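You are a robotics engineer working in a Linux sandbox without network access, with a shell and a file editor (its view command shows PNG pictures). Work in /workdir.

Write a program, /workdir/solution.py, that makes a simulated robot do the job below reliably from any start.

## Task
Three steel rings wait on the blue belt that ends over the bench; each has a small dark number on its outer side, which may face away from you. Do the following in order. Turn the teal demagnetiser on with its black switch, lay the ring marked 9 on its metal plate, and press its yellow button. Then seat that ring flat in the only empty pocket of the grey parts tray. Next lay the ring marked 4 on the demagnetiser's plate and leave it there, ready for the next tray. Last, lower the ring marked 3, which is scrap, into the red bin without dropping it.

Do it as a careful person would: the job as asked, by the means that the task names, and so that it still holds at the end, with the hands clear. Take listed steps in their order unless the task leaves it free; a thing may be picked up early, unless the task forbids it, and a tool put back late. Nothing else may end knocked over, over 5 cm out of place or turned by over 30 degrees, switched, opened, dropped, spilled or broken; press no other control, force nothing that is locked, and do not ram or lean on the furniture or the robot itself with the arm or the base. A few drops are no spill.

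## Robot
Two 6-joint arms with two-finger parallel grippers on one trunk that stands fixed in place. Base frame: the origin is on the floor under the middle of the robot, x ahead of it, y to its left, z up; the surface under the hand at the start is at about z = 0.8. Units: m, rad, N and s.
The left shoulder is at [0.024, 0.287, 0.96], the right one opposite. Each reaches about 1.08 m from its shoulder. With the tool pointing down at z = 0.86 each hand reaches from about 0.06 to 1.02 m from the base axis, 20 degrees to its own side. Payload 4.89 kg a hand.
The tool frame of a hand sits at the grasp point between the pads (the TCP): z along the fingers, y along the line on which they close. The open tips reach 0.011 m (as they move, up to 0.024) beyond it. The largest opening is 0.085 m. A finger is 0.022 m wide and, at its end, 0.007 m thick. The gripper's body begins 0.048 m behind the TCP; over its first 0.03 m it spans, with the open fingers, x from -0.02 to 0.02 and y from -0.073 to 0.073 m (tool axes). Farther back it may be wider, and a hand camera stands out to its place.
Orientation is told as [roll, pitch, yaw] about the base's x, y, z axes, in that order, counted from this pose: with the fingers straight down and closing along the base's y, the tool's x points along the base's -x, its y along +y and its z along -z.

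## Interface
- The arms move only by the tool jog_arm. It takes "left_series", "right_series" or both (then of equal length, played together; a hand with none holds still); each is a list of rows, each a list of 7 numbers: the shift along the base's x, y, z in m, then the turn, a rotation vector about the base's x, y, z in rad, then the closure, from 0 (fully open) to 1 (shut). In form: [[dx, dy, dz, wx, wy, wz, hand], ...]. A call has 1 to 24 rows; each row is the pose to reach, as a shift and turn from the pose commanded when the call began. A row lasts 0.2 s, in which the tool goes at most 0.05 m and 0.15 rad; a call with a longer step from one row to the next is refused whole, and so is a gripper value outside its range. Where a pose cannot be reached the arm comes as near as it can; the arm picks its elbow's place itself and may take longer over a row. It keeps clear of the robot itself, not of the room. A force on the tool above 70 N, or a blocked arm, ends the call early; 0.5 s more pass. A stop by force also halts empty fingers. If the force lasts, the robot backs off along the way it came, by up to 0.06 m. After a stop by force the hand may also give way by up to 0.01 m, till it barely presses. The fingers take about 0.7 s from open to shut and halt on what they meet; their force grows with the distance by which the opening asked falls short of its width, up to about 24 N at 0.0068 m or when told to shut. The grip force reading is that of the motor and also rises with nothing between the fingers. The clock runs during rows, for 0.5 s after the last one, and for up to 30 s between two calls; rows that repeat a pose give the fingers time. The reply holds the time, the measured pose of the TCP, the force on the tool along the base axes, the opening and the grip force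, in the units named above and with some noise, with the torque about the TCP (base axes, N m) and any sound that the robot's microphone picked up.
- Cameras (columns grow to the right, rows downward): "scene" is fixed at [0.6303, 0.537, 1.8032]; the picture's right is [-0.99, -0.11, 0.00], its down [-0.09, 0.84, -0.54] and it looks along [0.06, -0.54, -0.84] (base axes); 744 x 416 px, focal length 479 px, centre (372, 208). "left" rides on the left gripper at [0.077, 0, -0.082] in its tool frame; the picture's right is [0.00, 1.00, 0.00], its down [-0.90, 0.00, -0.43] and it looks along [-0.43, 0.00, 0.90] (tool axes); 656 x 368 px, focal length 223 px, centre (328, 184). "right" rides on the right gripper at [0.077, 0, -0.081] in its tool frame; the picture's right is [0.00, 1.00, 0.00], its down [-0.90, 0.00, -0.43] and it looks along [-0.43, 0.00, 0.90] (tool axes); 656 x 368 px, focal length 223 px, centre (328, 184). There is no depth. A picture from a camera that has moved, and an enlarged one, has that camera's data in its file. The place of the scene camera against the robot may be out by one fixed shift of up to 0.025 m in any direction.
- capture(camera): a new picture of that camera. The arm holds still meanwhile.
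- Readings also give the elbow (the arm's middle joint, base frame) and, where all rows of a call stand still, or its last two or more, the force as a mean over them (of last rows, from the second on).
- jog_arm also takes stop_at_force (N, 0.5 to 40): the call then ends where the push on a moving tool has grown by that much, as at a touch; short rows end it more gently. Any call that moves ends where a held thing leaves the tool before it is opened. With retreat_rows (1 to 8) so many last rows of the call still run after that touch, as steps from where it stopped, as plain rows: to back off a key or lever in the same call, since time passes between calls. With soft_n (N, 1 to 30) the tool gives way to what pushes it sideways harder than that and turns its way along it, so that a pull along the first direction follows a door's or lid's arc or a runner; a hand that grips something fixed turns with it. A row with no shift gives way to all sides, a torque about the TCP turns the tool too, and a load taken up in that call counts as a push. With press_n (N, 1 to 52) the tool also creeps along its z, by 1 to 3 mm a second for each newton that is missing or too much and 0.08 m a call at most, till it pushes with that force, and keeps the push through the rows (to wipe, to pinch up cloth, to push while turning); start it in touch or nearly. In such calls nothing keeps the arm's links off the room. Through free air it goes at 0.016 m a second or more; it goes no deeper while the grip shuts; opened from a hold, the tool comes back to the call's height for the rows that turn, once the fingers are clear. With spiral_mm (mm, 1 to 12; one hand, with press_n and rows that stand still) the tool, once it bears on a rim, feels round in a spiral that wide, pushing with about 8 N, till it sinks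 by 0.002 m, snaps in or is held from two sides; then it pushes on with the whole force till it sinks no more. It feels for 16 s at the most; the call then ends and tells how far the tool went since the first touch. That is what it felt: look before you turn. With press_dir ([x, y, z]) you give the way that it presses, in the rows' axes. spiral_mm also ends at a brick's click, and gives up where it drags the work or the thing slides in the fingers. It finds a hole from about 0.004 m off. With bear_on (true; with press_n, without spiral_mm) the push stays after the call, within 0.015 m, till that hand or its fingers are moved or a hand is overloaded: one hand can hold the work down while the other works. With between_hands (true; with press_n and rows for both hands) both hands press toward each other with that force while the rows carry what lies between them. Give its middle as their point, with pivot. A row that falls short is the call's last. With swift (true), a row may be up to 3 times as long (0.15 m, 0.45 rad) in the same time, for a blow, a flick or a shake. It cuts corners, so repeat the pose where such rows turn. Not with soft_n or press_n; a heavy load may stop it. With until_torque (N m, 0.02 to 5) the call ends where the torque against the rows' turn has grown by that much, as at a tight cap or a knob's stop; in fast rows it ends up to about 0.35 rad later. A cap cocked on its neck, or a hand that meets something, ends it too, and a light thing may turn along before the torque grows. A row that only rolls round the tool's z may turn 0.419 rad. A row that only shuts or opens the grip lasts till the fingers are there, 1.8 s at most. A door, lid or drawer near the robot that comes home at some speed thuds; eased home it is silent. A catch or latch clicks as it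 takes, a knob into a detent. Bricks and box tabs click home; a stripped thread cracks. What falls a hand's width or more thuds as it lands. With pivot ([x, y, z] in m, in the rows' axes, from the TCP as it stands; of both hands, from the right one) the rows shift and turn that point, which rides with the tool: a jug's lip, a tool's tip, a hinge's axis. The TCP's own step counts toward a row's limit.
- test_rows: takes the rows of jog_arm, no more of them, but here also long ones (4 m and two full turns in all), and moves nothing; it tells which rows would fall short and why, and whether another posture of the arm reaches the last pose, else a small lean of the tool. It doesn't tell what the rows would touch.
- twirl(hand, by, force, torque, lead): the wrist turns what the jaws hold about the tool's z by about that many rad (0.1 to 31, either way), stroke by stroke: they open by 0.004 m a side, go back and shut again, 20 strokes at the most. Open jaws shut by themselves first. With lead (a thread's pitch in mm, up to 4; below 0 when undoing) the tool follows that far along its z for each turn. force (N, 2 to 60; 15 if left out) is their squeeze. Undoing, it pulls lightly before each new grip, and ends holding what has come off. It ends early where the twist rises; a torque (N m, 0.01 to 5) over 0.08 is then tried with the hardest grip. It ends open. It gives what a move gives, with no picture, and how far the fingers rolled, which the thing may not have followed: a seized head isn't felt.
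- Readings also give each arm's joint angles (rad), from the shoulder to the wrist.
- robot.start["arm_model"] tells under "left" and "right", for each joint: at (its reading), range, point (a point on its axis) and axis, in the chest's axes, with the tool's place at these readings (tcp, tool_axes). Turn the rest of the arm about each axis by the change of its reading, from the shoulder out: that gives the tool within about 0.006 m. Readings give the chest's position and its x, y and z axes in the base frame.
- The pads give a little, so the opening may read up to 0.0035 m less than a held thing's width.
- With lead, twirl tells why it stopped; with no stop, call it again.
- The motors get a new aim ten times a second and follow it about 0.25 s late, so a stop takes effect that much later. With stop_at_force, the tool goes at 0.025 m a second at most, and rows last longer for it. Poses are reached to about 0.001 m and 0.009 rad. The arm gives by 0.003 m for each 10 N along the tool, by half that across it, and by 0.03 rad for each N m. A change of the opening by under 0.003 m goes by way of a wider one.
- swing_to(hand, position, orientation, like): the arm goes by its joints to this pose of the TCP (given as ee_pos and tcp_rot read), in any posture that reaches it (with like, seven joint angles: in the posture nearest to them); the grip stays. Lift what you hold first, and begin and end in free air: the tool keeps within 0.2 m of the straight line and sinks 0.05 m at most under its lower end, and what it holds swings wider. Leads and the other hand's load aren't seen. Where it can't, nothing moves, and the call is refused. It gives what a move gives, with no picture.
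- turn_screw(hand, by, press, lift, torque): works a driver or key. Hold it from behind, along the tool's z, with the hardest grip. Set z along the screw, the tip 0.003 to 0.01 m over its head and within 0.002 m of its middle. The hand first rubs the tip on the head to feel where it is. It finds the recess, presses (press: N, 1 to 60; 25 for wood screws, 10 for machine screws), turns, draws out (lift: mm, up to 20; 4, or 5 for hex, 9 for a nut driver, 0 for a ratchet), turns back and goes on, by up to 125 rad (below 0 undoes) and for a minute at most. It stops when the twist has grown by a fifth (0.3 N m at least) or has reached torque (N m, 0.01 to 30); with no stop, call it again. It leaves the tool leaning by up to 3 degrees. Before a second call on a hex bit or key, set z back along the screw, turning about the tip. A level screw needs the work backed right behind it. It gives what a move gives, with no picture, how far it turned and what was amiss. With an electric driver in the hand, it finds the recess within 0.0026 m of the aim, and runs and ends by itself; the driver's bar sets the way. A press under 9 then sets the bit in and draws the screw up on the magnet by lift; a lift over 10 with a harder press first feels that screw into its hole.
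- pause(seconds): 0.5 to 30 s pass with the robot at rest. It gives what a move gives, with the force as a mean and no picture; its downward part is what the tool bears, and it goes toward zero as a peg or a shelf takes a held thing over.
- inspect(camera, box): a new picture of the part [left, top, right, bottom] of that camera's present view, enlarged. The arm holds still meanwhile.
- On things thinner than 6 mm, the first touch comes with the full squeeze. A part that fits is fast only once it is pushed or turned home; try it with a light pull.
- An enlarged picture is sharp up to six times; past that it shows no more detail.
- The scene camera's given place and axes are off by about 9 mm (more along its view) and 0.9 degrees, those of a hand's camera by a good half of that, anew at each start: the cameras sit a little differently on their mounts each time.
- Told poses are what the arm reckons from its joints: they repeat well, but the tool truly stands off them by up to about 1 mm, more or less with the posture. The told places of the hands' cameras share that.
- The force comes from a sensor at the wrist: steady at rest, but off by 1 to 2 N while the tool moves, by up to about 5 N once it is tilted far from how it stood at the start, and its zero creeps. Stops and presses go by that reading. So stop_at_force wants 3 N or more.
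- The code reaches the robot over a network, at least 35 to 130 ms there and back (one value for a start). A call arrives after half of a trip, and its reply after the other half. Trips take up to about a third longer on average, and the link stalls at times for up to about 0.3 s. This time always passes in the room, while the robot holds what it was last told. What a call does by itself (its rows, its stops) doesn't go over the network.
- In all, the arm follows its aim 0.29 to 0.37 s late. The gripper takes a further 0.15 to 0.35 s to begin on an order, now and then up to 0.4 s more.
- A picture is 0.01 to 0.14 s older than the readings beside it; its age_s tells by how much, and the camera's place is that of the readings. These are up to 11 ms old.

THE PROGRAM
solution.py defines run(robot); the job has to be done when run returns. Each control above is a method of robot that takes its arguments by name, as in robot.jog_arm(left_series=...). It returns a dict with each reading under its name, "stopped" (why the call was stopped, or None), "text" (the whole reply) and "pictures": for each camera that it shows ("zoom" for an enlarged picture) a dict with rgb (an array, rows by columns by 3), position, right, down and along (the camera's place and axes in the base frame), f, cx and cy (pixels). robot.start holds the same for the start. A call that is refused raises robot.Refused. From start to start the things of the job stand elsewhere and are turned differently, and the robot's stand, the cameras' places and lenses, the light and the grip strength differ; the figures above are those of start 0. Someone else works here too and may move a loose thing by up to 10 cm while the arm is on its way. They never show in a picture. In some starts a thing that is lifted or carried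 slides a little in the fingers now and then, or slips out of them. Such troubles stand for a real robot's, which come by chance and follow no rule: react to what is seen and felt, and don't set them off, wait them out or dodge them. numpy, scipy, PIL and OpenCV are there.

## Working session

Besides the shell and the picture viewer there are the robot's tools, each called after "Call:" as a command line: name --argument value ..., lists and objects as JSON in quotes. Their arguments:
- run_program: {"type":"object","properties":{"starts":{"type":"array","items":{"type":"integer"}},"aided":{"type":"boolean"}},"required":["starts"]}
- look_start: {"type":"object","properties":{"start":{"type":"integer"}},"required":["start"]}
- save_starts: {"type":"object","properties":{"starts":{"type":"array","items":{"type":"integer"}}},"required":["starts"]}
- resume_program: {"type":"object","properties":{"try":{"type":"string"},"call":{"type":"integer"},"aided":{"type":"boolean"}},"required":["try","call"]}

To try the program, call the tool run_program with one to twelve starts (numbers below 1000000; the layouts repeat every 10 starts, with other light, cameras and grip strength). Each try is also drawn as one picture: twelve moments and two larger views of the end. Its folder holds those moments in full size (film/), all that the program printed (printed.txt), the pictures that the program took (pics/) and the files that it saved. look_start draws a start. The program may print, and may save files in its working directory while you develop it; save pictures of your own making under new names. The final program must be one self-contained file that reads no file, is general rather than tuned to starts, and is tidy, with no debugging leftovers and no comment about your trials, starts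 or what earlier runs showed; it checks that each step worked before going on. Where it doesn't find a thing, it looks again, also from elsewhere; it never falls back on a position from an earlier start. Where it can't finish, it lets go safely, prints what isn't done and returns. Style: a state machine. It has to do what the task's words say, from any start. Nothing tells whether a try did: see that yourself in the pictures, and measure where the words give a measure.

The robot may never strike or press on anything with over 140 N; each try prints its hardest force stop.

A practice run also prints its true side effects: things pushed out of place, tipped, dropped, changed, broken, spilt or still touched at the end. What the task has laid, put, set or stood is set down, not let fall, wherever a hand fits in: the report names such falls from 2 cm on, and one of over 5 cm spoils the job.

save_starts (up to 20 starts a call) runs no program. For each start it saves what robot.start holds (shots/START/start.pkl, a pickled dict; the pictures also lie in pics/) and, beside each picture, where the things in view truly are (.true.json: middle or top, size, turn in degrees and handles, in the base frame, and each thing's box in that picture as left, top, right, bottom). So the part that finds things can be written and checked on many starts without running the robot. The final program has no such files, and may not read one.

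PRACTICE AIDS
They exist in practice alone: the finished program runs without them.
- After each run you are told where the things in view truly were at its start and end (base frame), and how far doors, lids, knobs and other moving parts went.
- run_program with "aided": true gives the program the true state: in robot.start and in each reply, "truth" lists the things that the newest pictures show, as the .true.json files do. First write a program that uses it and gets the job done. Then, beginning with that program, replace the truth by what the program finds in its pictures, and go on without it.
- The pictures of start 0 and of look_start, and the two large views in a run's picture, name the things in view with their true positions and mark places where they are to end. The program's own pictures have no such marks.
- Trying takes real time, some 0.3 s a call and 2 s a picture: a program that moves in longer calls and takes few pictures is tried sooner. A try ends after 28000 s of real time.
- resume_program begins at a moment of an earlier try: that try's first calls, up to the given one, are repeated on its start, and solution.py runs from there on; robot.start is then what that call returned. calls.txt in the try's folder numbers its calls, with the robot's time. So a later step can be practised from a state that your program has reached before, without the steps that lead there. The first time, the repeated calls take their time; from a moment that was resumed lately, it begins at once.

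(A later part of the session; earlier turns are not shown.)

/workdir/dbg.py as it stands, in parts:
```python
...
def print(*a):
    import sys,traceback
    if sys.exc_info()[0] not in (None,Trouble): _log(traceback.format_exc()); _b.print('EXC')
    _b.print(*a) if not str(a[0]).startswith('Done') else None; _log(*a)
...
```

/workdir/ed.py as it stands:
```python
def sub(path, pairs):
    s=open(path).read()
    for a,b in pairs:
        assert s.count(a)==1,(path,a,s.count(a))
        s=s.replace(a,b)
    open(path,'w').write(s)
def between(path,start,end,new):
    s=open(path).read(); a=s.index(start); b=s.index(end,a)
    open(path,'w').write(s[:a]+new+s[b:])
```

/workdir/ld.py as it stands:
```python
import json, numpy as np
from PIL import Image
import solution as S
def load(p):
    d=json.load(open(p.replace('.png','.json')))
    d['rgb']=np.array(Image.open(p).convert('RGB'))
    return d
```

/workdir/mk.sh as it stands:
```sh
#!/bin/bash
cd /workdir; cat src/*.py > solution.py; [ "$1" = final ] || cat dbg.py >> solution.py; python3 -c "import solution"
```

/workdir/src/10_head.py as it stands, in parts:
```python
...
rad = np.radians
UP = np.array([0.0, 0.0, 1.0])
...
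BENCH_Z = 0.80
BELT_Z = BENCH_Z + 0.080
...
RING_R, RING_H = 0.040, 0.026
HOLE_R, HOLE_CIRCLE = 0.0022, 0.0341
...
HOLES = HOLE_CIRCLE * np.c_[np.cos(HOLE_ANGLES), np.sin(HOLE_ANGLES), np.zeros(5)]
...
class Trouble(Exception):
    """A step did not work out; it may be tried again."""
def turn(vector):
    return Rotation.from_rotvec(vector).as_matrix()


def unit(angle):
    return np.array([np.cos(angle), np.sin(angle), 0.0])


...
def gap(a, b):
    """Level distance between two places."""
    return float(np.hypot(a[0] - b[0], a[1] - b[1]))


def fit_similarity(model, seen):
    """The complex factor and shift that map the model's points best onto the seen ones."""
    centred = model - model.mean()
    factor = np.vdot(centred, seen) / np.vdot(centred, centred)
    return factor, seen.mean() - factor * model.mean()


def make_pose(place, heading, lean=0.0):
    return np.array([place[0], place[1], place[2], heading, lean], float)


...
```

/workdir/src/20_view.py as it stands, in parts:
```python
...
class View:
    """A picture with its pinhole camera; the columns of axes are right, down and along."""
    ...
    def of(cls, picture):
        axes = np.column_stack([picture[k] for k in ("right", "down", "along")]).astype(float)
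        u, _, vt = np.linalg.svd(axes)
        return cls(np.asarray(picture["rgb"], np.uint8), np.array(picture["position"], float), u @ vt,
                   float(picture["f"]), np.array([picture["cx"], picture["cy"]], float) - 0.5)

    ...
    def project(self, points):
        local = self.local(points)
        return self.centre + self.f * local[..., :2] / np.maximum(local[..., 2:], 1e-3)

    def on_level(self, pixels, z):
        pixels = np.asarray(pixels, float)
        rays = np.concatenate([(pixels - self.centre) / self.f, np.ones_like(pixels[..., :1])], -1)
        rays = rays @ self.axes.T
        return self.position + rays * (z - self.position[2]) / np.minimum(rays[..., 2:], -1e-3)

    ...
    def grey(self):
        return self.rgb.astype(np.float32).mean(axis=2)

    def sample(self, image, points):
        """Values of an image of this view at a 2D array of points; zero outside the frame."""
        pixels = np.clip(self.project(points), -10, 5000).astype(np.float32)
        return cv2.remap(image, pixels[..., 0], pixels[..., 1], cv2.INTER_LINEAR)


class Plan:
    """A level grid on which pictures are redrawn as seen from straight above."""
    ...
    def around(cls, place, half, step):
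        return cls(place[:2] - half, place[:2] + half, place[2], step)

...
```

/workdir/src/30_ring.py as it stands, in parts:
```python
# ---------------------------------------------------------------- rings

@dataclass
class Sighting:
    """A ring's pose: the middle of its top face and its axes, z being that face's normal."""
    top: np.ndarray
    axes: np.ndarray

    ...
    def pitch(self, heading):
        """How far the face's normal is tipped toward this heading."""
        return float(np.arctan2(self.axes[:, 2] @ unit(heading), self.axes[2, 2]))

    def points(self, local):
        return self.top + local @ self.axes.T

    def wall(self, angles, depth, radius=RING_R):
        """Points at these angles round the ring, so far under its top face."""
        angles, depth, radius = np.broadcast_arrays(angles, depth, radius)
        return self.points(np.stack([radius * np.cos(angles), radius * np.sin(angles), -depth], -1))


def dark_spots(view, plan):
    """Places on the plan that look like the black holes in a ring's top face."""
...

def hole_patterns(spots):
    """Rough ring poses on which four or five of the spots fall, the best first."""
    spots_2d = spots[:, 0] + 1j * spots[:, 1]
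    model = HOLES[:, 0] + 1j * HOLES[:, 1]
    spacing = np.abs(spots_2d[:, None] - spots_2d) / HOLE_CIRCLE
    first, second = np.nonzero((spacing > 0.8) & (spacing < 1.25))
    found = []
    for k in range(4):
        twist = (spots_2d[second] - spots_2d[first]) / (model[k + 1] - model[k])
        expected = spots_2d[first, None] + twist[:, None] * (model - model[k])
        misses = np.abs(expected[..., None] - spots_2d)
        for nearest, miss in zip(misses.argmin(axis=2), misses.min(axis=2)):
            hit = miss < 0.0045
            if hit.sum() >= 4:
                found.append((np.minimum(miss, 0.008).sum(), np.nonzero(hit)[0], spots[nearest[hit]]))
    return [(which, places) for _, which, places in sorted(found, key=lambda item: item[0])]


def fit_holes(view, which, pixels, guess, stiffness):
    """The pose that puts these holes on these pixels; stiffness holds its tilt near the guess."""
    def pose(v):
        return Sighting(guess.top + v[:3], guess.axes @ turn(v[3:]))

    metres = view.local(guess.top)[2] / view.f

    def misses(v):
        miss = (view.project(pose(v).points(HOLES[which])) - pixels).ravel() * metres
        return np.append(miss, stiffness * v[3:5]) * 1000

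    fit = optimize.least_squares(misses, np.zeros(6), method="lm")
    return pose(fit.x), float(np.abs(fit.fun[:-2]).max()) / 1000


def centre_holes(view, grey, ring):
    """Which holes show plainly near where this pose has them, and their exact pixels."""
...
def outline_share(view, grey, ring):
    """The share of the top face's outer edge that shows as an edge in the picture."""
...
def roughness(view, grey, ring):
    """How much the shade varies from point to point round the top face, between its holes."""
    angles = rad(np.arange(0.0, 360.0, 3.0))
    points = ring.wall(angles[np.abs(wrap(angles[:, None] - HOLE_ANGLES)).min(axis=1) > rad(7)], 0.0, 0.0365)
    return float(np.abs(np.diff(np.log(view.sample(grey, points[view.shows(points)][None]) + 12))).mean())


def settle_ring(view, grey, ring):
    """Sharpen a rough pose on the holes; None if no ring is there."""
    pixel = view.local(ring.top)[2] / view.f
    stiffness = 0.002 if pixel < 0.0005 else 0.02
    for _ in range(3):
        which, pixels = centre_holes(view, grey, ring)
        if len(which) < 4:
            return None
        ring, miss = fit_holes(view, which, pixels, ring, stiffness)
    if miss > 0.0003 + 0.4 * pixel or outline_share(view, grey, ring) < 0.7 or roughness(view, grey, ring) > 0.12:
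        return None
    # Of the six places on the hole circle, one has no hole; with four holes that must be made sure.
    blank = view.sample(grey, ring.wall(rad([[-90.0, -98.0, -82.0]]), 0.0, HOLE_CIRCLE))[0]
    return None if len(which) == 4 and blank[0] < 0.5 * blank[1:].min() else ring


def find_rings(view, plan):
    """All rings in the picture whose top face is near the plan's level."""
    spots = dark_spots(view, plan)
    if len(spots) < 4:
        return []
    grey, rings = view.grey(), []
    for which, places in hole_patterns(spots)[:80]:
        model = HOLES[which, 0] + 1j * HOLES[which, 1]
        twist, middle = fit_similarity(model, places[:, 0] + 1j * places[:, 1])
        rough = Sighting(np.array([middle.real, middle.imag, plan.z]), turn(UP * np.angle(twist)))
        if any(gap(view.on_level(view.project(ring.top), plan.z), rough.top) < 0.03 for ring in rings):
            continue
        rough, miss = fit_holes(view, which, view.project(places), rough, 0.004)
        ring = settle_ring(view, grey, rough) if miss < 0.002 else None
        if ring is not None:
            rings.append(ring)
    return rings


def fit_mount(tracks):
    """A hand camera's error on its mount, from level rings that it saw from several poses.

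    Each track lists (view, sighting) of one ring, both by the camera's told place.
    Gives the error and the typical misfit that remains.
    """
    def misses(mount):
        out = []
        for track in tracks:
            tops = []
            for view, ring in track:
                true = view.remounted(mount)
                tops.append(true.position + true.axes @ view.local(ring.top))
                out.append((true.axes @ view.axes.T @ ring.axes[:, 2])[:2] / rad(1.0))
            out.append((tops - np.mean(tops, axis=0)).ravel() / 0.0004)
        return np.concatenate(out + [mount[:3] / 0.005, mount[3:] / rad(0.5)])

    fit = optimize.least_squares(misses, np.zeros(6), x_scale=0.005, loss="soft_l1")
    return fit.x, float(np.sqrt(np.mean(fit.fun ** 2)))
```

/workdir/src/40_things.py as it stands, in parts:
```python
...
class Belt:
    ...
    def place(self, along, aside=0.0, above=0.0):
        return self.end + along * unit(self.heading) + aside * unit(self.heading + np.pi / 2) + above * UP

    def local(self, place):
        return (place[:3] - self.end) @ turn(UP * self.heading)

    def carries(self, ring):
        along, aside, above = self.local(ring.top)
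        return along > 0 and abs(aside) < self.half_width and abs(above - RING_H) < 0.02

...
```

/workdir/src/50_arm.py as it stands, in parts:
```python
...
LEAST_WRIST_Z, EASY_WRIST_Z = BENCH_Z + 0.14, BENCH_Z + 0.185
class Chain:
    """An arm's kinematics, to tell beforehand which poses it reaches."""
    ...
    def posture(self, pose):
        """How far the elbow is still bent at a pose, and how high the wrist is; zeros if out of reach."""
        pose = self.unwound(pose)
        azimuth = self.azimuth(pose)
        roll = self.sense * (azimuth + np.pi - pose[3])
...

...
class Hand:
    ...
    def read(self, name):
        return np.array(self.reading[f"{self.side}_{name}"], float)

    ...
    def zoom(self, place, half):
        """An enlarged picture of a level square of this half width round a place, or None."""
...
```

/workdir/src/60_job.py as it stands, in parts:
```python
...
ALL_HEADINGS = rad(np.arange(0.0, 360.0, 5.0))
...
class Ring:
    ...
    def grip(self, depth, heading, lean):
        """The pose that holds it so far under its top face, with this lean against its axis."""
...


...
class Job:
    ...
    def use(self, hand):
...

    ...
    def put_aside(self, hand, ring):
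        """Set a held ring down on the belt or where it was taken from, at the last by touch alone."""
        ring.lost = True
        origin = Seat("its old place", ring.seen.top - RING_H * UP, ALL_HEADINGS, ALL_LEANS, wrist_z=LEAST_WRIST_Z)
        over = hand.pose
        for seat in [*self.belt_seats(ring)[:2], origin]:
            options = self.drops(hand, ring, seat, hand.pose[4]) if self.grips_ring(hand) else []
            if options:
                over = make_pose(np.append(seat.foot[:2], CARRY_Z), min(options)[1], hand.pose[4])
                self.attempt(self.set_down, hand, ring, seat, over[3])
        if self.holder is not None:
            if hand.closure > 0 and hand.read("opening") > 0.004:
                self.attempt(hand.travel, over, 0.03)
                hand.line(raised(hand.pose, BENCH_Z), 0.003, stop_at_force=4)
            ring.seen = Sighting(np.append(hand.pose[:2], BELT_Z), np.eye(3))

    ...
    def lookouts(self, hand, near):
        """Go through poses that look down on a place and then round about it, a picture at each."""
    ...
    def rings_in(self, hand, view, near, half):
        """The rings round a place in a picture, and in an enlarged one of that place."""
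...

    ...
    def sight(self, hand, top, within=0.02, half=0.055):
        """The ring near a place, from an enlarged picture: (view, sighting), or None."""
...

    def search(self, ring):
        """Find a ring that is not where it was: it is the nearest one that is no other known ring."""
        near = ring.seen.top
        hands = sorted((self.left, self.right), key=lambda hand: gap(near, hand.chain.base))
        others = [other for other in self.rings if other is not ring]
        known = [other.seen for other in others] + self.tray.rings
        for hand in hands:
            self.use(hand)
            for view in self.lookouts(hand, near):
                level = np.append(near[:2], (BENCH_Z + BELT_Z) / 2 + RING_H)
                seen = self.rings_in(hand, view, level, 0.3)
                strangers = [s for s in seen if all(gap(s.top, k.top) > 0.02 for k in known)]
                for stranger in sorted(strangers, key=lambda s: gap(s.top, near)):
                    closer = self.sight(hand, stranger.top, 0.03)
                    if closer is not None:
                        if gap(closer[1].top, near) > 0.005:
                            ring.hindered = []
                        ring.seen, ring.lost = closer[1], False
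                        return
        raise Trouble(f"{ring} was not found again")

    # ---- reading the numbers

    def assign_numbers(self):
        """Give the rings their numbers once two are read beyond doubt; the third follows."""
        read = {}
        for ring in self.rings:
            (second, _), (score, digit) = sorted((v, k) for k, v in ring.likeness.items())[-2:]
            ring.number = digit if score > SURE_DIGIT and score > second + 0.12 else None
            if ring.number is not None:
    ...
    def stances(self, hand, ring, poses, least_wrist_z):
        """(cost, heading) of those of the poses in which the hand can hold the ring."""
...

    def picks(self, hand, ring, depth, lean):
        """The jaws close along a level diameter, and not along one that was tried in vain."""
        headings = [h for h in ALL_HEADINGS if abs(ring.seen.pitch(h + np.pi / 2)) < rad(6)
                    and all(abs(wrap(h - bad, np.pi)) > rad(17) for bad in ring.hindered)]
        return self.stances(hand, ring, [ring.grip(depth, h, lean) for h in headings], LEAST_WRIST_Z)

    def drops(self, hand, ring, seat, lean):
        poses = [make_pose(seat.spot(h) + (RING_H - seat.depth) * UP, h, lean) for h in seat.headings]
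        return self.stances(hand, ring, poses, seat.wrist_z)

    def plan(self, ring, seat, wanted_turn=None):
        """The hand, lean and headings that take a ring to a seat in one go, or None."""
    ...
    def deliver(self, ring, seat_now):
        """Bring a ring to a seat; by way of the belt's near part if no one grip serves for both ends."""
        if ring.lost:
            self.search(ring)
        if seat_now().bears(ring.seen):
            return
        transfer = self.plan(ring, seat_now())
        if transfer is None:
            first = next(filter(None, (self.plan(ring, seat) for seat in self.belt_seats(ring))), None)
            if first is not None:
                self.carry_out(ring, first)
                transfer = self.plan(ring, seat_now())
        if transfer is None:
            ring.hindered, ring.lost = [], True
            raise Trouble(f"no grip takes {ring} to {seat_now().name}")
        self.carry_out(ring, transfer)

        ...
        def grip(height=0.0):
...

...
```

View /workdir/v/a.png

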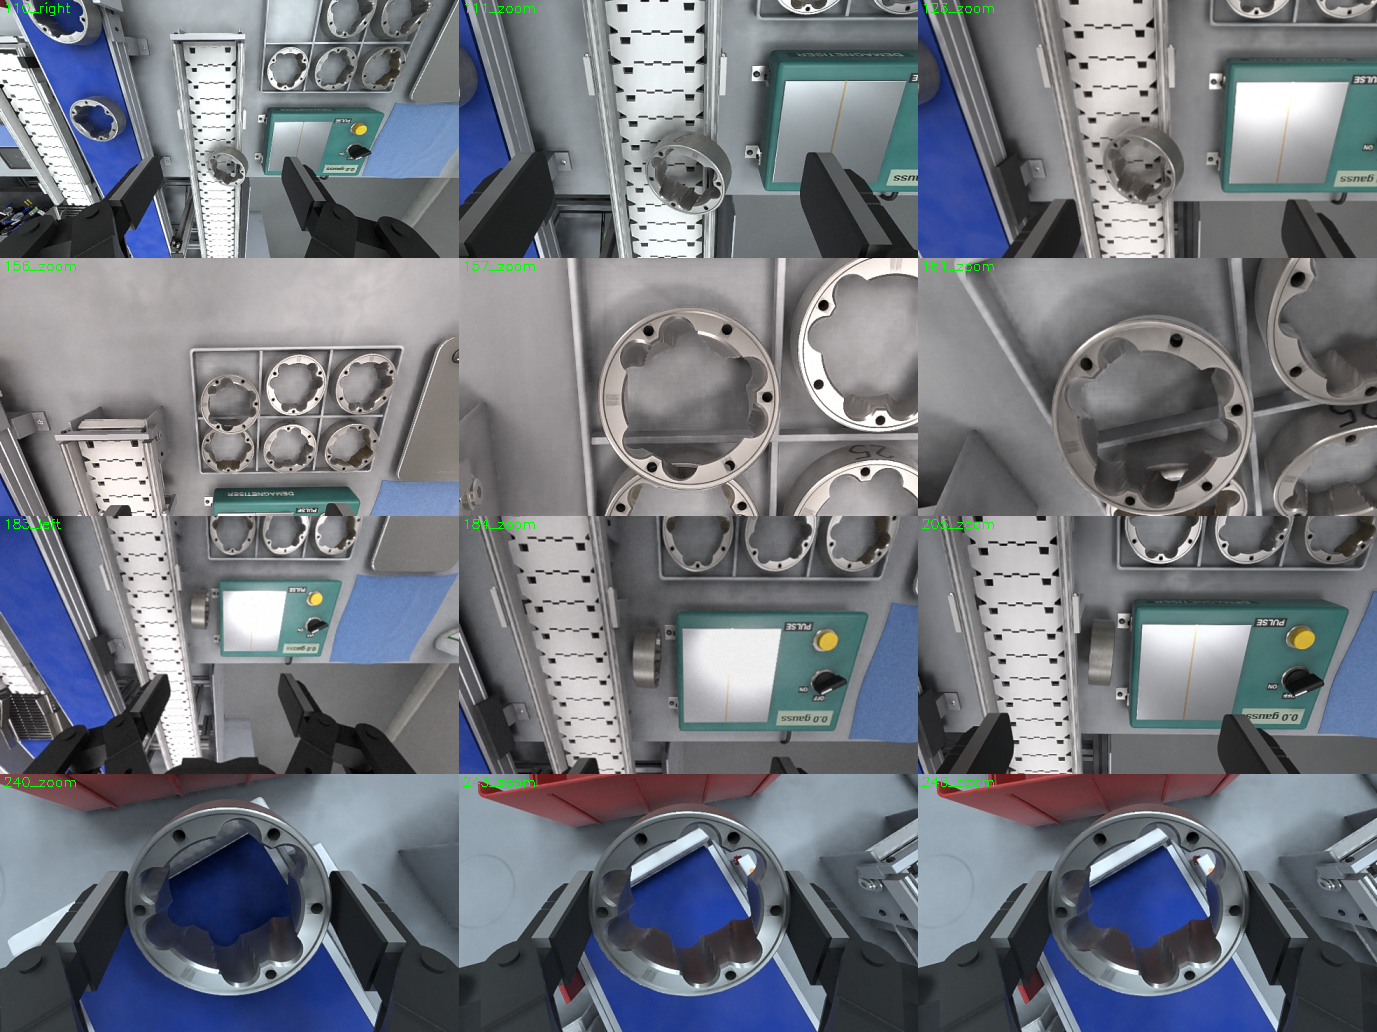

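```bash
cd /workdir && cat > an11.py <<'E'
import sys,numpy as np, solution as S
from ld import load
def probe(p,top,half=0.065):
    v=S.View.of(load(p)); g=v.grey(); plan=S.Plan.around(np.array(top),half,0.0007)
    sp=S.dark_spots(v,plan); print(p,len(sp))
    seen=set()
    for which,places in S.hole_patterns(sp)[:12]:
        k=places.tobytes()
        if k in seen: continue
        seen.add(k)
        model=S.HOLES[which,0]+1j*S.HOLES[which,1]
        tw,mid=S.fit_similarity(model,places[:,0]+1j*places[:,1])
        r=S.Sighting(np.array([mid.real,mid.imag,plan.z]),S.turn(S.UP*np.angle(tw)))
        r,miss=S.fit_holes(v,which,v.project(places),r,0.004); print(' rough',which,r.top.round(4),round(miss,5),round(np.degrees(r.tilt)))
        for _ in range(3):
            w,px=S.centre_holes(v,g,r)
            if len(w)<4: print('  few',w); break
            r,miss=S.fit_holes(v,w,px,r,0.002)
        else: print('  ',w,r.top.round(4),round(np.degrees(r.tilt)),round(miss,5),'lim',round(0.0003+0.4*v.local(r.top)[2]/v.f,5),'outline',S.outline_share(v,g,r),'rough',S.roughness(v,g,r))
if __name__=='__main__':
    for n in (243,244,245,246): probe('runs/011_start9/pics/%d_zoom.png'%n,[0.59,-0.23,0.978])
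    for n in (161,177): probe('runs/011_start6/pics/%d_zoom.png'%n,[0.578,0.112,0.846])
    for n in (111,126): probe('runs/011_start3/pics/%d_zoom.png'%n,[0.83,-0.06,0.866],0.12)
E
python3 an11.py; cat an7.py an8.py
```

```text
runs/011_start9/pics/243_zoom.png 13
runs/011_start9/pics/244_zoom.png 14
runs/011_start9/pics/245_zoom.png 14
runs/011_start9/pics/246_zoom.png 14
runs/011_start6/pics/161_zoom.png 12
runs/011_start6/pics/177_zoom.png 12
runs/011_start3/pics/111_zoom.png 89
 rough [0 1 2 3 4] [ 0.7448 -0.0943  0.8864] 0.00075 6
   [0, 1, 2, 3, 4] [ 0.7433 -0.0928  0.8902] 7 0.00075 lim 0.00056 outline 0.3055555555555556 rough 0.11985556781291962
 rough [0 1 2 3 4] [ 0.757  -0.0688  0.8591] 0.0008 9
   [0, 1, 2, 3, 4] [ 0.7554 -0.0687  0.8624] 13 0.00081 lim 0.00058 outline 0.375 rough 0.15616528689861298
 rough [0 1 2 3 4] [ 0.7697 -0.1107  0.8908] 0.00064 7
   [0, 1, 2, 3, 4] [ 0.7667 -0.1094  0.8962] 8 0.00057 lim 0.00056 outline 0.3888888888888889 rough 0.10127788782119751
 rough [0 1 2 3 4] [ 0.7987 -0.094   0.8895] 0.00095 5
   [0, 1, 2, 3, 4] [ 0.7964 -0.0925  0.8933] 6 0.00051 lim 0.00058 outline 0.25 rough 0.1378980129957199
 rough [0 1 2 3 4] [ 0.7511 -0.0973  0.8733] 0.0021 1
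   [0, 1, 2, 3, 4] [ 0.7492 -0.0959  0.8774] 2 0.00105 lim 0.00057 outline 0.2777777777777778 rough 0.14487546682357788
 rough [0 1 2 3] [ 0.7941 -0.0855  0.8464] 0.00054 7
   [0, 1, 2, 3] [ 0.7924 -0.0848  0.849 ] 11 0.00023 lim 0.00061 outline 0.3888888888888889 rough 0.06535721570253372
 rough [1 2 3 4] [ 0.7711 -0.1108  0.8888] 0.00041 5
   [0, 1, 2, 3, 4] [ 0.7669 -0.1094  0.896 ] 8 0.00059 lim 0.00056 outline 0.3888888888888889 rough 0.10630033165216446
 rough [0 1 2 3] [ 0.7614 -0.0854  0.8477] 0.00056 9
   [0, 1, 2, 3] [ 0.7614 -0.0856  0.848 ] 13 0.00027 lim 0.0006 outline 0.3611111111111111 rough 0.07271447032690048
 rough [0 2 3 4] [ 0.9624 -0.1453  0.8144] 0.00068 5
   [0, 2, 3, 4] [ 0.9531 -0.1432  0.8234] 3 0.00093 lim 0.00069 outline 0.4861111111111111 rough 0.13399329781532288
 rough [0 1 2 3 4] [ 0.7565 -0.0858  0.8636] 0.00195 12
   [0, 1, 2, 3, 4] [ 0.7565 -0.0866  0.8638] 9 0.00151 lim 0.00058 outline 0.375 rough 0.10430426150560379
runs/011_start3/pics/126_zoom.png 72
 rough [0 1 2 3 4] [ 0.7512 -0.0954  0.8717] 0.00043 7
   [0, 1, 2, 3, 4] [ 0.7505 -0.0934  0.8752] 10 0.00061 lim 0.00058 outline 0.2638888888888889 rough 0.09565138071775436
 rough [0 1 2 3] [ 0.7548 -0.0717  0.8589] 0.00084 8
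   [0, 1, 2, 3, 4] [ 0.7554 -0.0721  0.8529] 21 0.00095 lim 0.0006 outline 0.375 rough 0.09680061787366867
 rough [0 1 2 3 4] [ 0.7547 -0.0718  0.8572] 0.00067 14
   [0, 1, 2, 3, 4] [ 0.7554 -0.072   0.8531] 21 0.00097 lim 0.0006 outline 0.375 rough 0.09668151289224625
 rough [0 1 2 3] [ 0.7533 -0.105   0.8769] 0.00074 2
   [0, 1, 2, 3] [ 0.7536 -0.1054  0.8766] 2 0.00058 lim 0.00058 outline 0.3611111111111111 rough 0.05919739603996277
 rough [1 2 3 4] [ 0.7547 -0.1218  0.858 ] 0.00049 7
   [0, 1, 2, 3, 4] [ 0.7541 -0.1199  0.8605] 13 0.00079 lim 0.00059 outline 0.3888888888888889 rough 0.08756621181964874
 rough [0 1 2 3 4] [ 0.8644 -0.084   0.9025] 0.00307 5
  few [0, 3, 4]
 rough [1 2 3 4] [ 0.7518 -0.0963  0.8693] 0.0004 6
   [1, 2, 3, 4] [ 0.7513 -0.0949  0.8709] 9 0.00063 lim 0.00058 outline 0.2361111111111111 rough 0.09633945673704147
 rough [0 2 3 4] [ 0.8614 -0.0834  0.9054] 0.00072 3
   [0, 2, 3, 4] [ 0.8632 -0.0841  0.9026] 4 0.0004 lim 0.0006 outline 0.4305555555555556 rough 0.08524399250745773
 rough [1 2 3 4] [ 0.7786 -0.0945  0.8753] 0.00017 7
   [1, 2, 3, 4] [ 0.7779 -0.0931  0.8768] 8 0.00072 lim 0.00059 outline 0.2638888888888889 rough 0.09574755281209946
import glob,sys,pickle
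from solution import *
from ld import load
from multiprocessing import Pool
def work(f):
    v=View.of(load(f)); g=v.grey(); out=[]
    c=v.on_level(v.size/2,0.866)
    half=0.3 if 'zoom' not in f else min(0.3,0.7*np.hypot(*v.size)*np.linalg.norm(c-v.position)/v.f)
    for r in find_rings(v,Plan.around(c,half,0.0007)):
        a=rad(np.arange(0,360,3.0))
        far=np.abs(wrap(a[:,None]-HOLE_ANGLES)).min(axis=1)>rad(7)
        feats=[]
        for rr in (0.0355,0.0365,0.0375):
            pts=r.wall(a[None,far],0.0,rr); ok=v.shows(pts)[0]
            x=np.log(v.sample(g,pts)[0][ok]+12)
            feats.append(np.mean(np.abs(np.diff(x))))
        which,pix=centre_holes(v,g,r)
        _,miss=fit_holes(v,which,pix,r,0.002)
        out.append((f,r.top,np.degrees(r.tilt),v.local(r.top)[2]/v.f,len(which),miss,outline_share(v,g,r),feats))
    return out
fs=[f for s in (0,2,7,19) for f in sorted(glob.glob(f'runs/009_start{s}/pics/*.png')) if 'scene' not in f]
res=sum(Pool(8).map(work,fs),[])
pickle.dump(res,open('an7.pkl','wb'))
print(len(fs),len(res))
import pickle,numpy as np
np.set_printoptions(linewidth=200,suppress=True,precision=3)
res=pickle.load(open('an7.pkl','rb'))
def isfalse(r):
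    f,top=r[0],r[1]
    by={'start0':-0.21,'start2':-0.26,'start7':-0.31,'start19':-0.26}[f.split('/')[1][4:]]
    return top[0]>0.9 and top[1]<by-0.08
F=[r for r in res if isfalse(r)]; T=[r for r in res if not isfalse(r)]
print(len(F),len(T))
for r in F[:24]: print(r[0][9:],r[1],'t%.1f px%.2f n%d miss%.2f out%.2f'%(r[2],r[3]*1000,r[4],r[5]*1000,r[6]),np.array(r[7]))
print(np.percentile([r[7] for r in T],[50,90,97,100],axis=0))
for r in sorted(T,key=lambda r:-r[7][1])[:10]: print(r[0][9:],r[1],'t%.1f px%.2f n%d miss%.2f out%.2f'%(r[2],r[3]*1000,r[4],r[5]*1000,r[6]),np.array(r[7]))
```

```bash
cd /workdir && cp -r src src_010 && python3 - <<'E'
from ed import *
print(open('ed.py').read())
between('src/30_ring.py','def hole_patterns(spots):','def fit_holes(','''def hole_patterns(view, spots, axes):
    """Rough ring poses, tipped like these axes, whose holes fall on four or five of the spots.

    Gives each with the numbers of those holes and their pixels, the best pose first.
    """
    rays = (spots - view.position) @ axes
    ahead = rays[:, 2] < -0.02
    spots, depths = spots[ahead], -rays[ahead, 2]
    flat = (rays[ahead, 0] + 1j * rays[ahead, 1]) / depths
    model = HOLES[:, 0] + 1j * HOLES[:, 1]
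    spacing = np.abs(flat[:, None] - flat) * depths[:, None] / HOLE_CIRCLE
    first, second = np.nonzero((spacing > 0.8) & (spacing < 1.25))
    found = {}
    for k in range(4 if len(first) else 0):
        twist = (flat[second] - flat[first]) / (model[k + 1] - model[k])
        expected = flat[first, None] + twist[:, None] * (model - model[k])
        misses = np.abs(expected[..., None] - flat) * depths[first, None, None]
        for nearest, miss in zip(misses.argmin(axis=2), misses.min(axis=2)):
            if np.count_nonzero(miss < 0.0045) >= 4:
                found[tuple(np.where(miss < 0.0045, nearest, -1))] = np.minimum(miss, 0.008).sum()
    for nearest in map(np.array, sorted(found, key=found.get)):
        which = np.nonzero(nearest >= 0)[0]
        twist, middle = fit_similarity(model[which], flat[nearest[which]])
        top = view.position + axes @ [middle.real, middle.imag, -1.0] / abs(twist)
        yield Sighting(top, axes @ turn(UP * np.angle(twist))), which, view.project(spots[nearest[which]])


''')
between('src/30_ring.py','def find_rings(view, plan):','def fit_mount(','''def find_rings(view, plan, tips=LEVEL):
    """Yield the rings in the picture that are near the plan's level and lie like one of the tips."""
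    spots, grey, rings = dark_spots(view, plan), view.grey(), []
    for axes in tips:
        for rough, which, pixels in itertools.islice(hole_patterns(view, spots, axes), 60):
            if any(gap(*view.on_level(view.project([ring.top, rough.top]), plan.z)) < 0.03 for ring in rings):
                continue
            rough, miss = fit_holes(view, which, pixels, rough, 0.004)
            ring = settle_ring(view, grey, rough) if miss < 0.002 else None
            if ring is not None:
                rings.append(ring)
                yield ring


''')
sub('src/30_ring.py',[('''# ---------------------------------------------------------------- rings

''','''# ---------------------------------------------------------------- rings

LEVEL = [np.eye(3)]
ANY_TIP = LEVEL + [turn(rad(tilt) * unit(rad(way))) for tilt in (22, 44) for way in range(0, 360, 45)]


''')])
E
grep -n "find_rings\|rings_in" src/*.py
```

```text
def sub(path, pairs):
    s=open(path).read()
    for a,b in pairs:
        assert s.count(a)==1,(path,a,s.count(a))
        s=s.replace(a,b)
    open(path,'w').write(s)
def between(path,start,end,new):
    s=open(path).read(); a=s.index(start); b=s.index(end,a)
    open(path,'w').write(s[:a]+new+s[b:])

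src/30_ring.py:152:def find_rings(view, plan, tips=LEVEL):
src/60_job.py:284:    def rings_in(self, hand, view, near, half):
src/60_job.py:288:        rings = find_rings(close, plan) if close is not None else []
src/60_job.py:289:        return rings + [ring for ring in find_rings(view, plan) if all(gap(ring.top, o.top) > 0.03 for o in rings)]
src/60_job.py:299:                fresh = [ring for ring in self.rings_in(hand, view, near, 0.3) if abs(ring.top[2] - near[2]) < 0.015]
src/60_job.py:330:                fresh = [ring for ring in find_rings(picture, plan) if self.belt.carries(ring)]
src/60_job.py:365:            for ring in find_rings(view, Plan.around(top, half + 0.01, 0.0007)):
src/60_job.py:397:                seen = self.rings_in(hand, view, level, 0.3)
src/60_job.py:724:        seen = [s for s in find_rings(hand.look(), Plan.around(level, 0.2, 0.0007)) if abs(s.top[2] - level[2]) < 0.012]
```

```bash
cd /workdir && python3 - <<'E'
from ed import *
sub('src/60_job.py',[
('''    def rings_in(self, hand, view, near, half):
        """The rings round a place in a picture, and in an enlarged one of that place."""
        plan = Plan.around(near, half, 0.0007)
        close = hand.zoom(near, min(half, 0.16))
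        rings = find_rings(close, plan) if close is not None else []
        return rings + [ring for ring in find_rings(view, plan) if all(gap(ring.top, o.top) > 0.03 for o in rings)]
''','''    def rings_in(self, hand, view, near, tips=LEVEL):
        """The rings round a place in a picture, and in an enlarged one of that place."""
        plan, close = Plan.around(near, 0.3, 0.0007), hand.zoom(near, 0.16)
        rings = list(find_rings(close, plan, tips)) if close is not None else []
        return merged(rings, find_rings(view, plan, tips))
'''),
('''                fresh = [ring for ring in self.rings_in(hand, view, near, 0.3) if abs(ring.top[2] - near[2]) < 0.015]
                rings = fresh + [old for old in rings if all(gap(old.top, new.top) > 0.06 for new in fresh)]
''','''                fresh = [ring for ring in self.rings_in(hand, view, near) if abs(ring.top[2] - near[2]) < 0.015]
                rings = merged(fresh, rings)
'''),
('''                fresh = [ring for ring in find_rings(picture, plan) if self.belt.carries(ring)]
                found = fresh + [old for old in found if all(gap(old.top, new.top) > 0.06 for new in fresh)]
''','''                found = merged(list(filter(self.belt.carries, find_rings(picture, plan))), found)
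'''),
("Plan.around(top, half + 0.01, 0.0007)):","Plan.around(top, half + 0.01, 0.0007), LEVEL + TIPPED):"),
])
between('src/60_job.py','    def search(self, ring):','    # ---- reading the numbers','''    def search(self, ring):
        """Find a ring that is not where it was: it is the nearest one that is no other known ring."""
        near = ring.seen.top
        level = np.append(near[:2], (BENCH_Z + BELT_Z) / 2 + RING_H)
        known = [other.seen for other in self.rings if other is not ring] + self.tray.rings
        for hand in sorted((self.left, self.right), key=lambda hand: gap(near, hand.chain.base)):
            self.use(hand)
            for view in self.lookouts(hand, near):
                for tips in (LEVEL, TIPPED):
                    for seen in sorted(self.rings_in(hand, view, level, tips), key=lambda s: gap(s.top, near)):
                        stranger = all(np.linalg.norm(seen.top - other.top) > 0.02 for other in known)
                        closer = self.sight(hand, seen.top, 0.03) if stranger else None
                        if closer is not None:
                            ring.seen, ring.lost = closer[1], False
                            if gap(ring.seen.top, near) > 0.005:
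                                ring.hindered = []
                            return
        raise Trouble(f"{ring} was not found again")

''')
sub('src/30_ring.py',[("ANY_TIP = LEVEL + [turn","TIPPED = [turn"),
('''def fit_mount(''','''def merged(better, others):
    """The better sightings, and those of the others that are of further rings."""
    return better + [ring for ring in others if all(gap(ring.top, known.top) > 0.04 for known in better)]


def fit_mount(''')])
E
./mk.sh; cat > an11.py <<'E'
import sys,time,numpy as np, solution as S
from ld import load
def probe(p,top,half=0.065):
    v=S.View.of(load(p)); t=time.time()
    rs=list(S.find_rings(v,S.Plan.around(np.array(top),half,0.0007),S.LEVEL+S.TIPPED))
    print(p[5:],'%.1fs'%(time.time()-t),[(r.top.round(4).tolist(),round(np.degrees(r.tilt))) for r in rs])
for n in (243,244,245,246): probe('runs/011_start9/pics/%d_zoom.png'%n,[0.59,-0.23,0.978])
for n in (161,177): probe('runs/011_start6/pics/%d_zoom.png'%n,[0.578,0.112,0.846])
for n in (111,114,117,121,126,129,133): probe('runs/011_start3/pics/%d_zoom.png'%n,[0.83,-0.06,0.866],0.3)
probe('runs/011_start3/pics/110_right.png',[0.83,-0.06,0.866],0.3)
E
python3 an11.py
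```

```text
011_start9/pics/243_zoom.png 0.0s [([0.5908, -0.228, 0.9863], 22)]
011_start9/pics/244_zoom.png 0.0s [([0.5908, -0.228, 0.9862], 22)]
011_start9/pics/245_zoom.png 0.0s [([0.5908, -0.228, 0.9862], 22)]
011_start9/pics/246_zoom.png 0.0s [([0.5908, -0.228, 0.9861], 22)]
011_start6/pics/161_zoom.png 0.0s [([0.5737, 0.1094, 0.8484], 23)]
011_start6/pics/177_zoom.png 0.1s [([0.5699, 0.1118, 0.8527], 24)]
011_start3/pics/111_zoom.png 7.1s [([0.8211, -0.0689, 0.9231], 19)]
011_start3/pics/114_zoom.png 8.9s [([0.8212, -0.0693, 0.9233], 19)]
011_start3/pics/117_zoom.png 9.8s [([0.8212, -0.0696, 0.9237], 19)]
011_start3/pics/121_zoom.png 7.1s [([0.8213, -0.0686, 0.9226], 19)]
011_start3/pics/126_zoom.png 6.8s [([0.8267, -0.0689, 0.9122], 18)]
011_start3/pics/129_zoom.png 9.3s [([0.6469, 0.0595, 0.8291], 1), ([0.8231, -0.0637, 0.9117], 20)]
011_start3/pics/133_zoom.png 6.8s [([0.8265, -0.0693, 0.9111], 18)]
011_start3/pics/110_right.png 7.8s [([0.6449, 0.1452, 0.8378], 0), ([0.6452, 0.0526, 0.8367], 1), ([0.724, -0.298, 0.9102], 0), ([0.8206, -0.0689, 0.9237], 19)]
```

```bash
cd /workdir && cat src_010/*.py > old010.py && cat > an12.py <<'E'
import glob,sys,pickle,numpy as np
import solution as S, old010 as O
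from ld import load
from multiprocessing import Pool
def work(f):
    d=load(f); v=S.View.of(d); vo=O.View.of(d)
    c=v.on_level(v.size/2,0.866)
    half=0.3 if 'zoom' not in f else min(0.3,0.7*np.hypot(*v.size)*np.linalg.norm(c-v.position)/v.f)
    old=[r.top for r in O.find_rings(vo,O.Plan.around(c,half,0.0007))]
    new=[r.top for r in S.find_rings(v,S.Plan.around(c,half,0.0007))]
    tip=[(r.top,np.degrees(r.tilt)) for r in S.find_rings(v,S.Plan.around(c,half,0.0007),S.LEVEL+S.TIPPED)]
    return f,old,new,tip
fs=[f for s in sys.argv[1:] for f in sorted(glob.glob(f'runs/010_start{s}/pics/*.png')) if 'scene' not in f]
res=Pool(2).map(work,fs,4)
no=nn=0;dm=[]
for f,old,new,tip in res:
    no+=len(old);nn+=len(new)
    for o in old:
        d=min([np.linalg.norm(o-n) for n in new]+[9])
        if d>0.01: print('lost',f,o.round(3))
        else: dm.append(d)
    for t,a in tip:
        if min([np.linalg.norm(t-n) for n in old]+[9])>0.01: print('extra',f[5:],t.round(3),round(a))
print(len(fs),no,nn,np.percentile(dm,[50,90,99,100]))
E
OMP_NUM_THREADS=1 OPENBLAS_NUM_THREADS=1 timeout 570 python3 an12.py 0 22 25 27
```

```text
extra 010_start0/pics/000_left.png [0.547 0.251 0.839] 1
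extra 010_start0/pics/060_right.png [ 0.818 -0.339  0.91 ] 44
extra 010_start0/pics/136_left.png [0.808 0.199 0.882] 2
extra 010_start22/pics/014_zoom.png [0.602 0.209 0.852] 49
extra 010_start22/pics/152_left.png [0.507 0.191 0.833] 0
extra 010_start22/pics/161_zoom.png [0.508 0.098 0.834] 1
extra 010_start22/pics/201_zoom.png [ 0.503 -0.254  0.898] 0
extra 010_start25/pics/020_zoom.png [0.709 0.239 0.829] 1
extra 010_start25/pics/063_zoom.png [ 0.615 -0.311  0.91 ] 0
extra 010_start25/pics/065_zoom.png [ 0.613 -0.305  0.909] 0
extra 010_start25/pics/100_zoom.png [ 0.968 -0.294  0.907] 1
extra 010_start25/pics/177_zoom.png [ 0.708 -0.314  0.907] 1
extra 010_start27/pics/009_zoom.png [0.648 0.154 0.832] 0
extra 010_start27/pics/014_zoom.png [0.657 0.145 0.832] 1
293 280 280 [1.62993346e-06 1.78046661e-05 4.91874544e-05 8.40322067e-05]
```

```bash
cd /workdir && cat > an13.py <<'E'
import sys,numpy as np, solution as S, cv2
from ld import load
ims=[]
for f in ['runs/010_start0/pics/060_right.png','runs/010_start22/pics/014_zoom.png','runs/011_start3/pics/111_zoom.png','runs/011_start6/pics/161_zoom.png']:
    v=S.View.of(load(f)); g=v.grey(); c=v.on_level(v.size/2,0.866)
    half=0.3 if 'zoom' not in f else min(0.3,0.7*np.hypot(*v.size)*np.linalg.norm(c-v.position)/v.f)
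    im=v.rgb[...,::-1].copy()
    for r in S.find_rings(v,S.Plan.around(c,half,0.0007),S.LEVEL+S.TIPPED):
        w,px=S.centre_holes(v,g,r); _,miss=S.fit_holes(v,w,px,r,0.002)
        print(f[5:],r.top.round(3),round(np.degrees(r.tilt)),w,'miss %.2f px %.2f out %.2f rough %.3f'%(miss*1000,v.local(r.top)[2]/v.f*1000,S.outline_share(v,g,r),S.roughness(v,g,r)))
        cv2.polylines(im,[v.project(r.wall(S.SECTORS,0.0)).astype(np.int32)],True,(0,255,0),1)
    ims.append(cv2.resize(im,(656,368)))
cv2.imwrite('v/a.png',np.vstack([np.hstack(ims[:2]),np.hstack(ims[2:])]))
E
python3 an13.py
```

```text
010_start0/pics/060_right.png [ 0.75  -0.22   0.905] 1 [0, 1, 2, 3, 4] miss 0.03 px 1.16 out 1.00 rough 0.054
010_start0/pics/060_right.png [ 0.586 -0.221  0.905] 0 [0, 1, 2, 3, 4] miss 0.05 px 1.16 out 1.00 rough 0.046
010_start0/pics/060_right.png [ 0.818 -0.339  0.91 ] 44 [0, 1, 2, 3] miss 0.56 px 1.36 out 0.71 rough 0.111
010_start22/pics/014_zoom.png [0.602 0.209 0.852] 49 [0, 1, 2, 3] miss 0.14 px 0.29 out 0.92 rough 0.104
011_start3/pics/111_zoom.png [ 0.821 -0.069  0.923] 19 [0, 1, 2, 3, 4] miss 0.02 px 0.65 out 0.99 rough 0.046
011_start6/pics/161_zoom.png [0.574 0.109 0.848] 23 [0, 1, 2, 3, 4] miss 0.02 px 0.28 out 1.00 rough 0.030
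```

View /workdir/v/a.png

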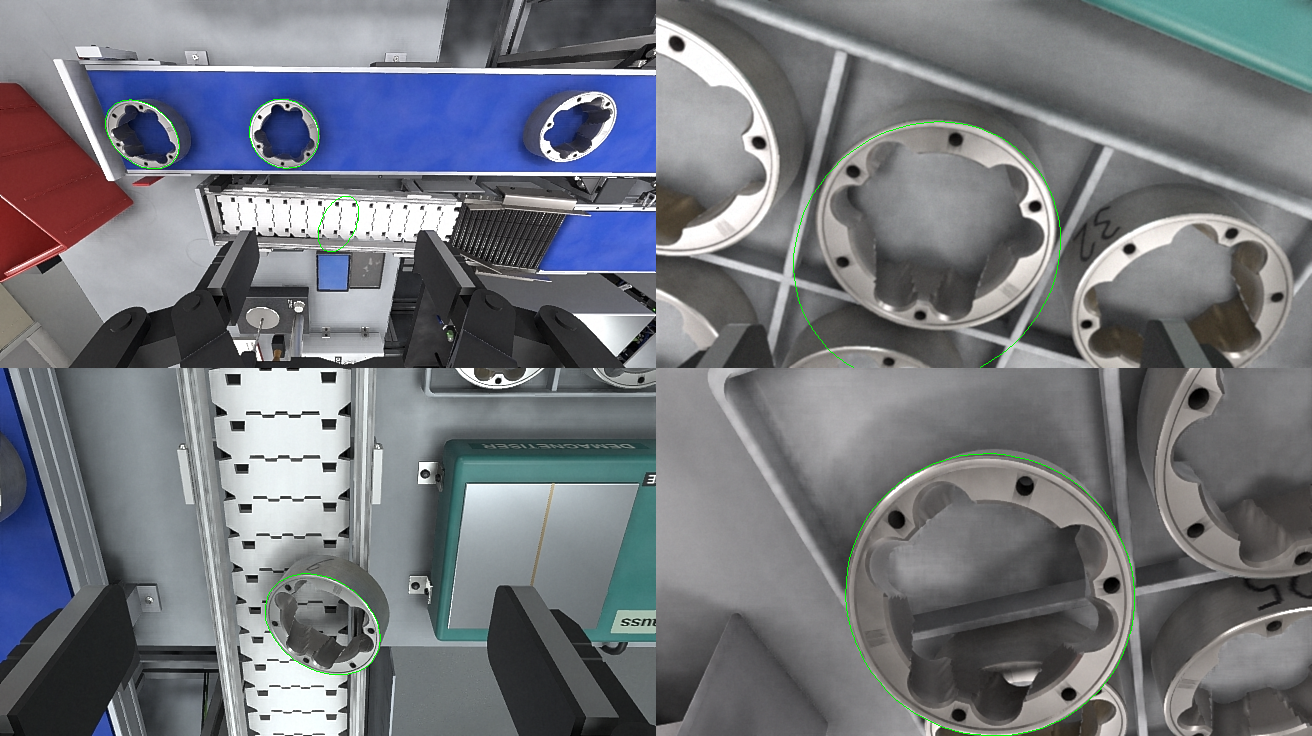

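```bash
cd /workdir && python3 - <<'E'
from ed import *
between('src/30_ring.py','    # Of the six places on the hole circle','def find_rings','''    if len(which) == len(HOLES):
        return ring
    # Four holes fit more than one pose: it has to be near level, with no hole where the ring has none.
    blank = view.sample(grey, ring.wall(rad([[-90.0, -98.0, -82.0]]), 0.0, HOLE_CIRCLE))[0]
    return ring if ring.tilt < rad(12) and blank[0] > 0.5 * blank[1:].min() else None


''')
between('src/60_job.py','    def picks(self','    def drops(','''    def picks(self, hand, ring, depth, lean):
        """The jaws close along a level diameter, and rather not along one that was tried in vain."""
        headings = [h for h in ALL_HEADINGS if abs(ring.seen.pitch(h + np.pi / 2)) < rad(6)]
        options = self.stances(hand, ring, [ring.grip(depth, h, lean) for h in headings], LEAST_WRIST_Z)
        return [(cost + 4 * np.sum(np.cos(h - np.array(ring.hindered)) ** 8), h) for cost, h in options]

''')
sub('src/60_job.py',[("            ring.hindered, ring.lost = [], True\n","            ring.lost = True\n")])
E
./mk.sh; grep -B2 -A3 "not where it was" runs/0{08,09,10}*/trace.txt runs/011_start7/trace.txt | grep -v start0 | grep "None at\|search\|not where" | cut -c1-130
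```

```text
runs/009_start18/trace.txt-   . sight None at [ 0.724 -0.3    0.906] 
runs/009_start18/trace.txt:lay_second_ring: ring 4 is not where it was
runs/009_start18/trace.txt-   . search (0.7481 -0.3144 0.9065 y7 t0.1) cpu 1.3
runs/009_start7/trace.txt-   . sight None at [ 0.891 -0.31   0.906] 
runs/009_start7/trace.txt:lay_first_ring: ring 9 is not where it was
runs/009_start7/trace.txt-   . search (0.8671 -0.3179 0.9059 y-159 t0.1) 
runs/010_start24/trace.txt-   . sight None at [ 0.771 -0.31   0.906] 
runs/010_start24/trace.txt:lay_second_ring: ring 4 is not where it was
runs/010_start24/trace.txt-   . search (0.7274 -0.2974 0.9062 y-97 t0.4) cpu 2.0
runs/010_start26/trace.txt-   . sight None at [0.821 0.15  0.876] 
runs/010_start26/trace.txt:seat_first_ring: ring 9 is not where it was
runs/010_start26/trace.txt-   . search (0.8363 0.2001 0.8773 y1 t0.2) cpu 1.5
runs/011_start7/trace.txt-   . sight None at [ 0.568 -0.332  0.905] 
runs/011_start7/trace.txt:scrap_third_ring: ring 3 is not where it was
runs/011_start7/trace.txt-   . search (0.6342 -0.3066 0.9057 y7 t0.1) 
```

```bash
cd /workdir && cat an9.py; cat > an14.py <<'E'
import pickle,numpy as np, solution as S
d=pickle.load(open('shots/2/start.pkl','rb'))
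c=S.Chain(d['arm_model']['right'],np.array(d['chest position']))
print(c.base,c.points.round(3),c.tcp.round(3),c.low.round(2),c.high.round(2))
for z in (0.90,0.925,0.975):
  for lean in (40,45,50,55,60,65,70,80):
    out=[]
    for bendmin in (0.22,0.1):
      best=(0,)
      for h in (0,10,20,30,40):
        lo,hi=0.9,1.25
        for _ in range(10):
            m=(lo+hi)/2
            b,w=c.posture(S.make_pose((m,-0.283,z),np.radians(h),np.radians(lean)))
            if b>bendmin: lo=m;ww=w
            else: hi=m
        best=max(best,(round(lo,3),h,round(float(ww),3)))
      out.append(best)
    print(z,lean,out)
E
python3 an14.py
```

```text
import pickle,json,time
from solution import *
import solution
solution._log=lambda *a:None
class R: pass
for s in range(10):
    st=pickle.load(open(f'shots/{s}/start.pkl','rb')); r=R(); r.start=st
    T=[t for c in ['scene'] for t in json.load(open(f'shots/{s}/pics/000_{c}.true.json'))['things']]
    g=lambda t:np.array(t.get('top',t.get('centre',t.get('middle'))),float)
    P=g(next(t for t in T if t['name']=='demagnetiser plate'))
    rings=sorted([g(t) for t in T if t['name']=='steel ring' and g(t)[2]>0.88],key=lambda p:p[0])
    j=Job(r); j.belt=Belt(np.array([P[0]-0.3,P[1]-0.41,0.88]),0.0)
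    j.demagnetiser=Demagnetiser(P,P+[-0.052,0.118,-0.003],P+[0.002,0.13,-0.003]); j.tray=Tray(P+[-0.261,-0.043,-0.045],0.0,[])
    for dx in (0,0.04,0.08):
        j.rings=[Ring(Sighting(p+[0,0,0.013],np.eye(3))) for p in rings]; ring=j.rings[-1]; ring.seen.top[0]+=dx
        t0=time.time(); t=j.plan(ring,j.plate_seat()) or next(filter(None,(j.plan(ring,q) for q in j.belt_seats(ring))),None)
        if t is None: print(s,ring.seen.top.round(3),None); continue
        a=t.hand.chain.posture(ring.grip(0.005,t.pick_heading,t.lean)); b=t.hand.chain.posture(make_pose(t.seat.foot+0.021*UP,t.seat_heading,t.lean))
        print(s,ring.seen.top[:2].round(3),t.seat.name,t.seat.foot[:2].round(2),t.hand.side,np.degrees([t.pick_heading,t.lean,t.seat_heading]).round(),np.round(a,3),np.round(b,3),'%.1fs'%(time.time()-t0))
[ 0.0599 -0.4201  0.96  ] [[ 0.06  -0.42   0.96 ]
 [ 0.019 -0.288  0.96 ]
 [ 0.025 -0.424  1.384]
 [ 0.388 -0.311  1.478]
 [ 0.351 -0.19   1.478]
 [ 0.446 -0.16   1.378]] [ 0.446 -0.16   1.236] [-2.97 -1.66  0.03 -1.15 -2.97 -3.05] [2.97 1.95 2.86 4.76 2.97 3.05]Traceback (most recent call last):
  File "/workdir/an14.py", line 17, in <module>
    best=max(best,(round(lo,3),h,round(float(ww),3)))
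                                             ^^
NameError: name 'ww' is not defined. Did you mean: 'w'?
```

```bash
cd /workdir && sed -i 's/lo,hi=0.9,1.25/lo,hi=0.9,1.25; ww=0/' an14.py && python3 an14.py | tail -24
```

```text
0.9 40 [(1.103, 10, 1.022), (1.107, 10, 1.022)]
0.9 45 [(1.112, 20, 1.004), (1.116, 20, 1.004)]
0.9 50 [(1.12, 20, 0.982), (1.125, 20, 0.982)]
0.9 55 [(1.127, 20, 0.959), (1.131, 20, 0.959)]
0.9 60 [(1.13, 20, 0.937), (1.134, 20, 0.937)]
0.9 65 [(1.131, 20, 0.913), (1.134, 20, 0.913)]
0.9 70 [(1.128, 20, 0.89), (1.132, 20, 0.89)]
0.9 80 [(1.084, 40, 0.846), (1.087, 40, 0.846)]
0.925 40 [(1.101, 10, 1.047), (1.105, 10, 1.047)]
0.925 45 [(1.111, 20, 1.029), (1.114, 20, 1.029)]
0.925 50 [(1.119, 20, 1.007), (1.124, 20, 1.007)]
0.925 55 [(1.126, 20, 0.984), (1.13, 20, 0.984)]
0.925 60 [(1.13, 20, 0.962), (1.134, 20, 0.962)]
0.925 65 [(1.132, 20, 0.938), (1.135, 20, 0.938)]
0.925 70 [(1.13, 20, 0.915), (1.134, 20, 0.915)]
0.925 80 [(1.087, 40, 0.871), (1.091, 40, 0.871)]
0.975 40 [(1.094, 10, 1.097), (1.098, 10, 1.097)]
0.975 45 [(1.104, 20, 1.079), (1.108, 20, 1.079)]
0.975 50 [(1.115, 20, 1.057), (1.119, 20, 1.057)]
0.975 55 [(1.123, 20, 1.034), (1.127, 20, 1.034)]
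0.975 60 [(1.129, 20, 1.012), (1.133, 20, 1.012)]
0.975 65 [(1.131, 20, 0.988), (1.135, 20, 0.988)]
0.975 70 [(1.132, 20, 0.965), (1.135, 20, 0.965)]
0.975 80 [(1.091, 40, 0.921), (1.094, 40, 0.921)]
```

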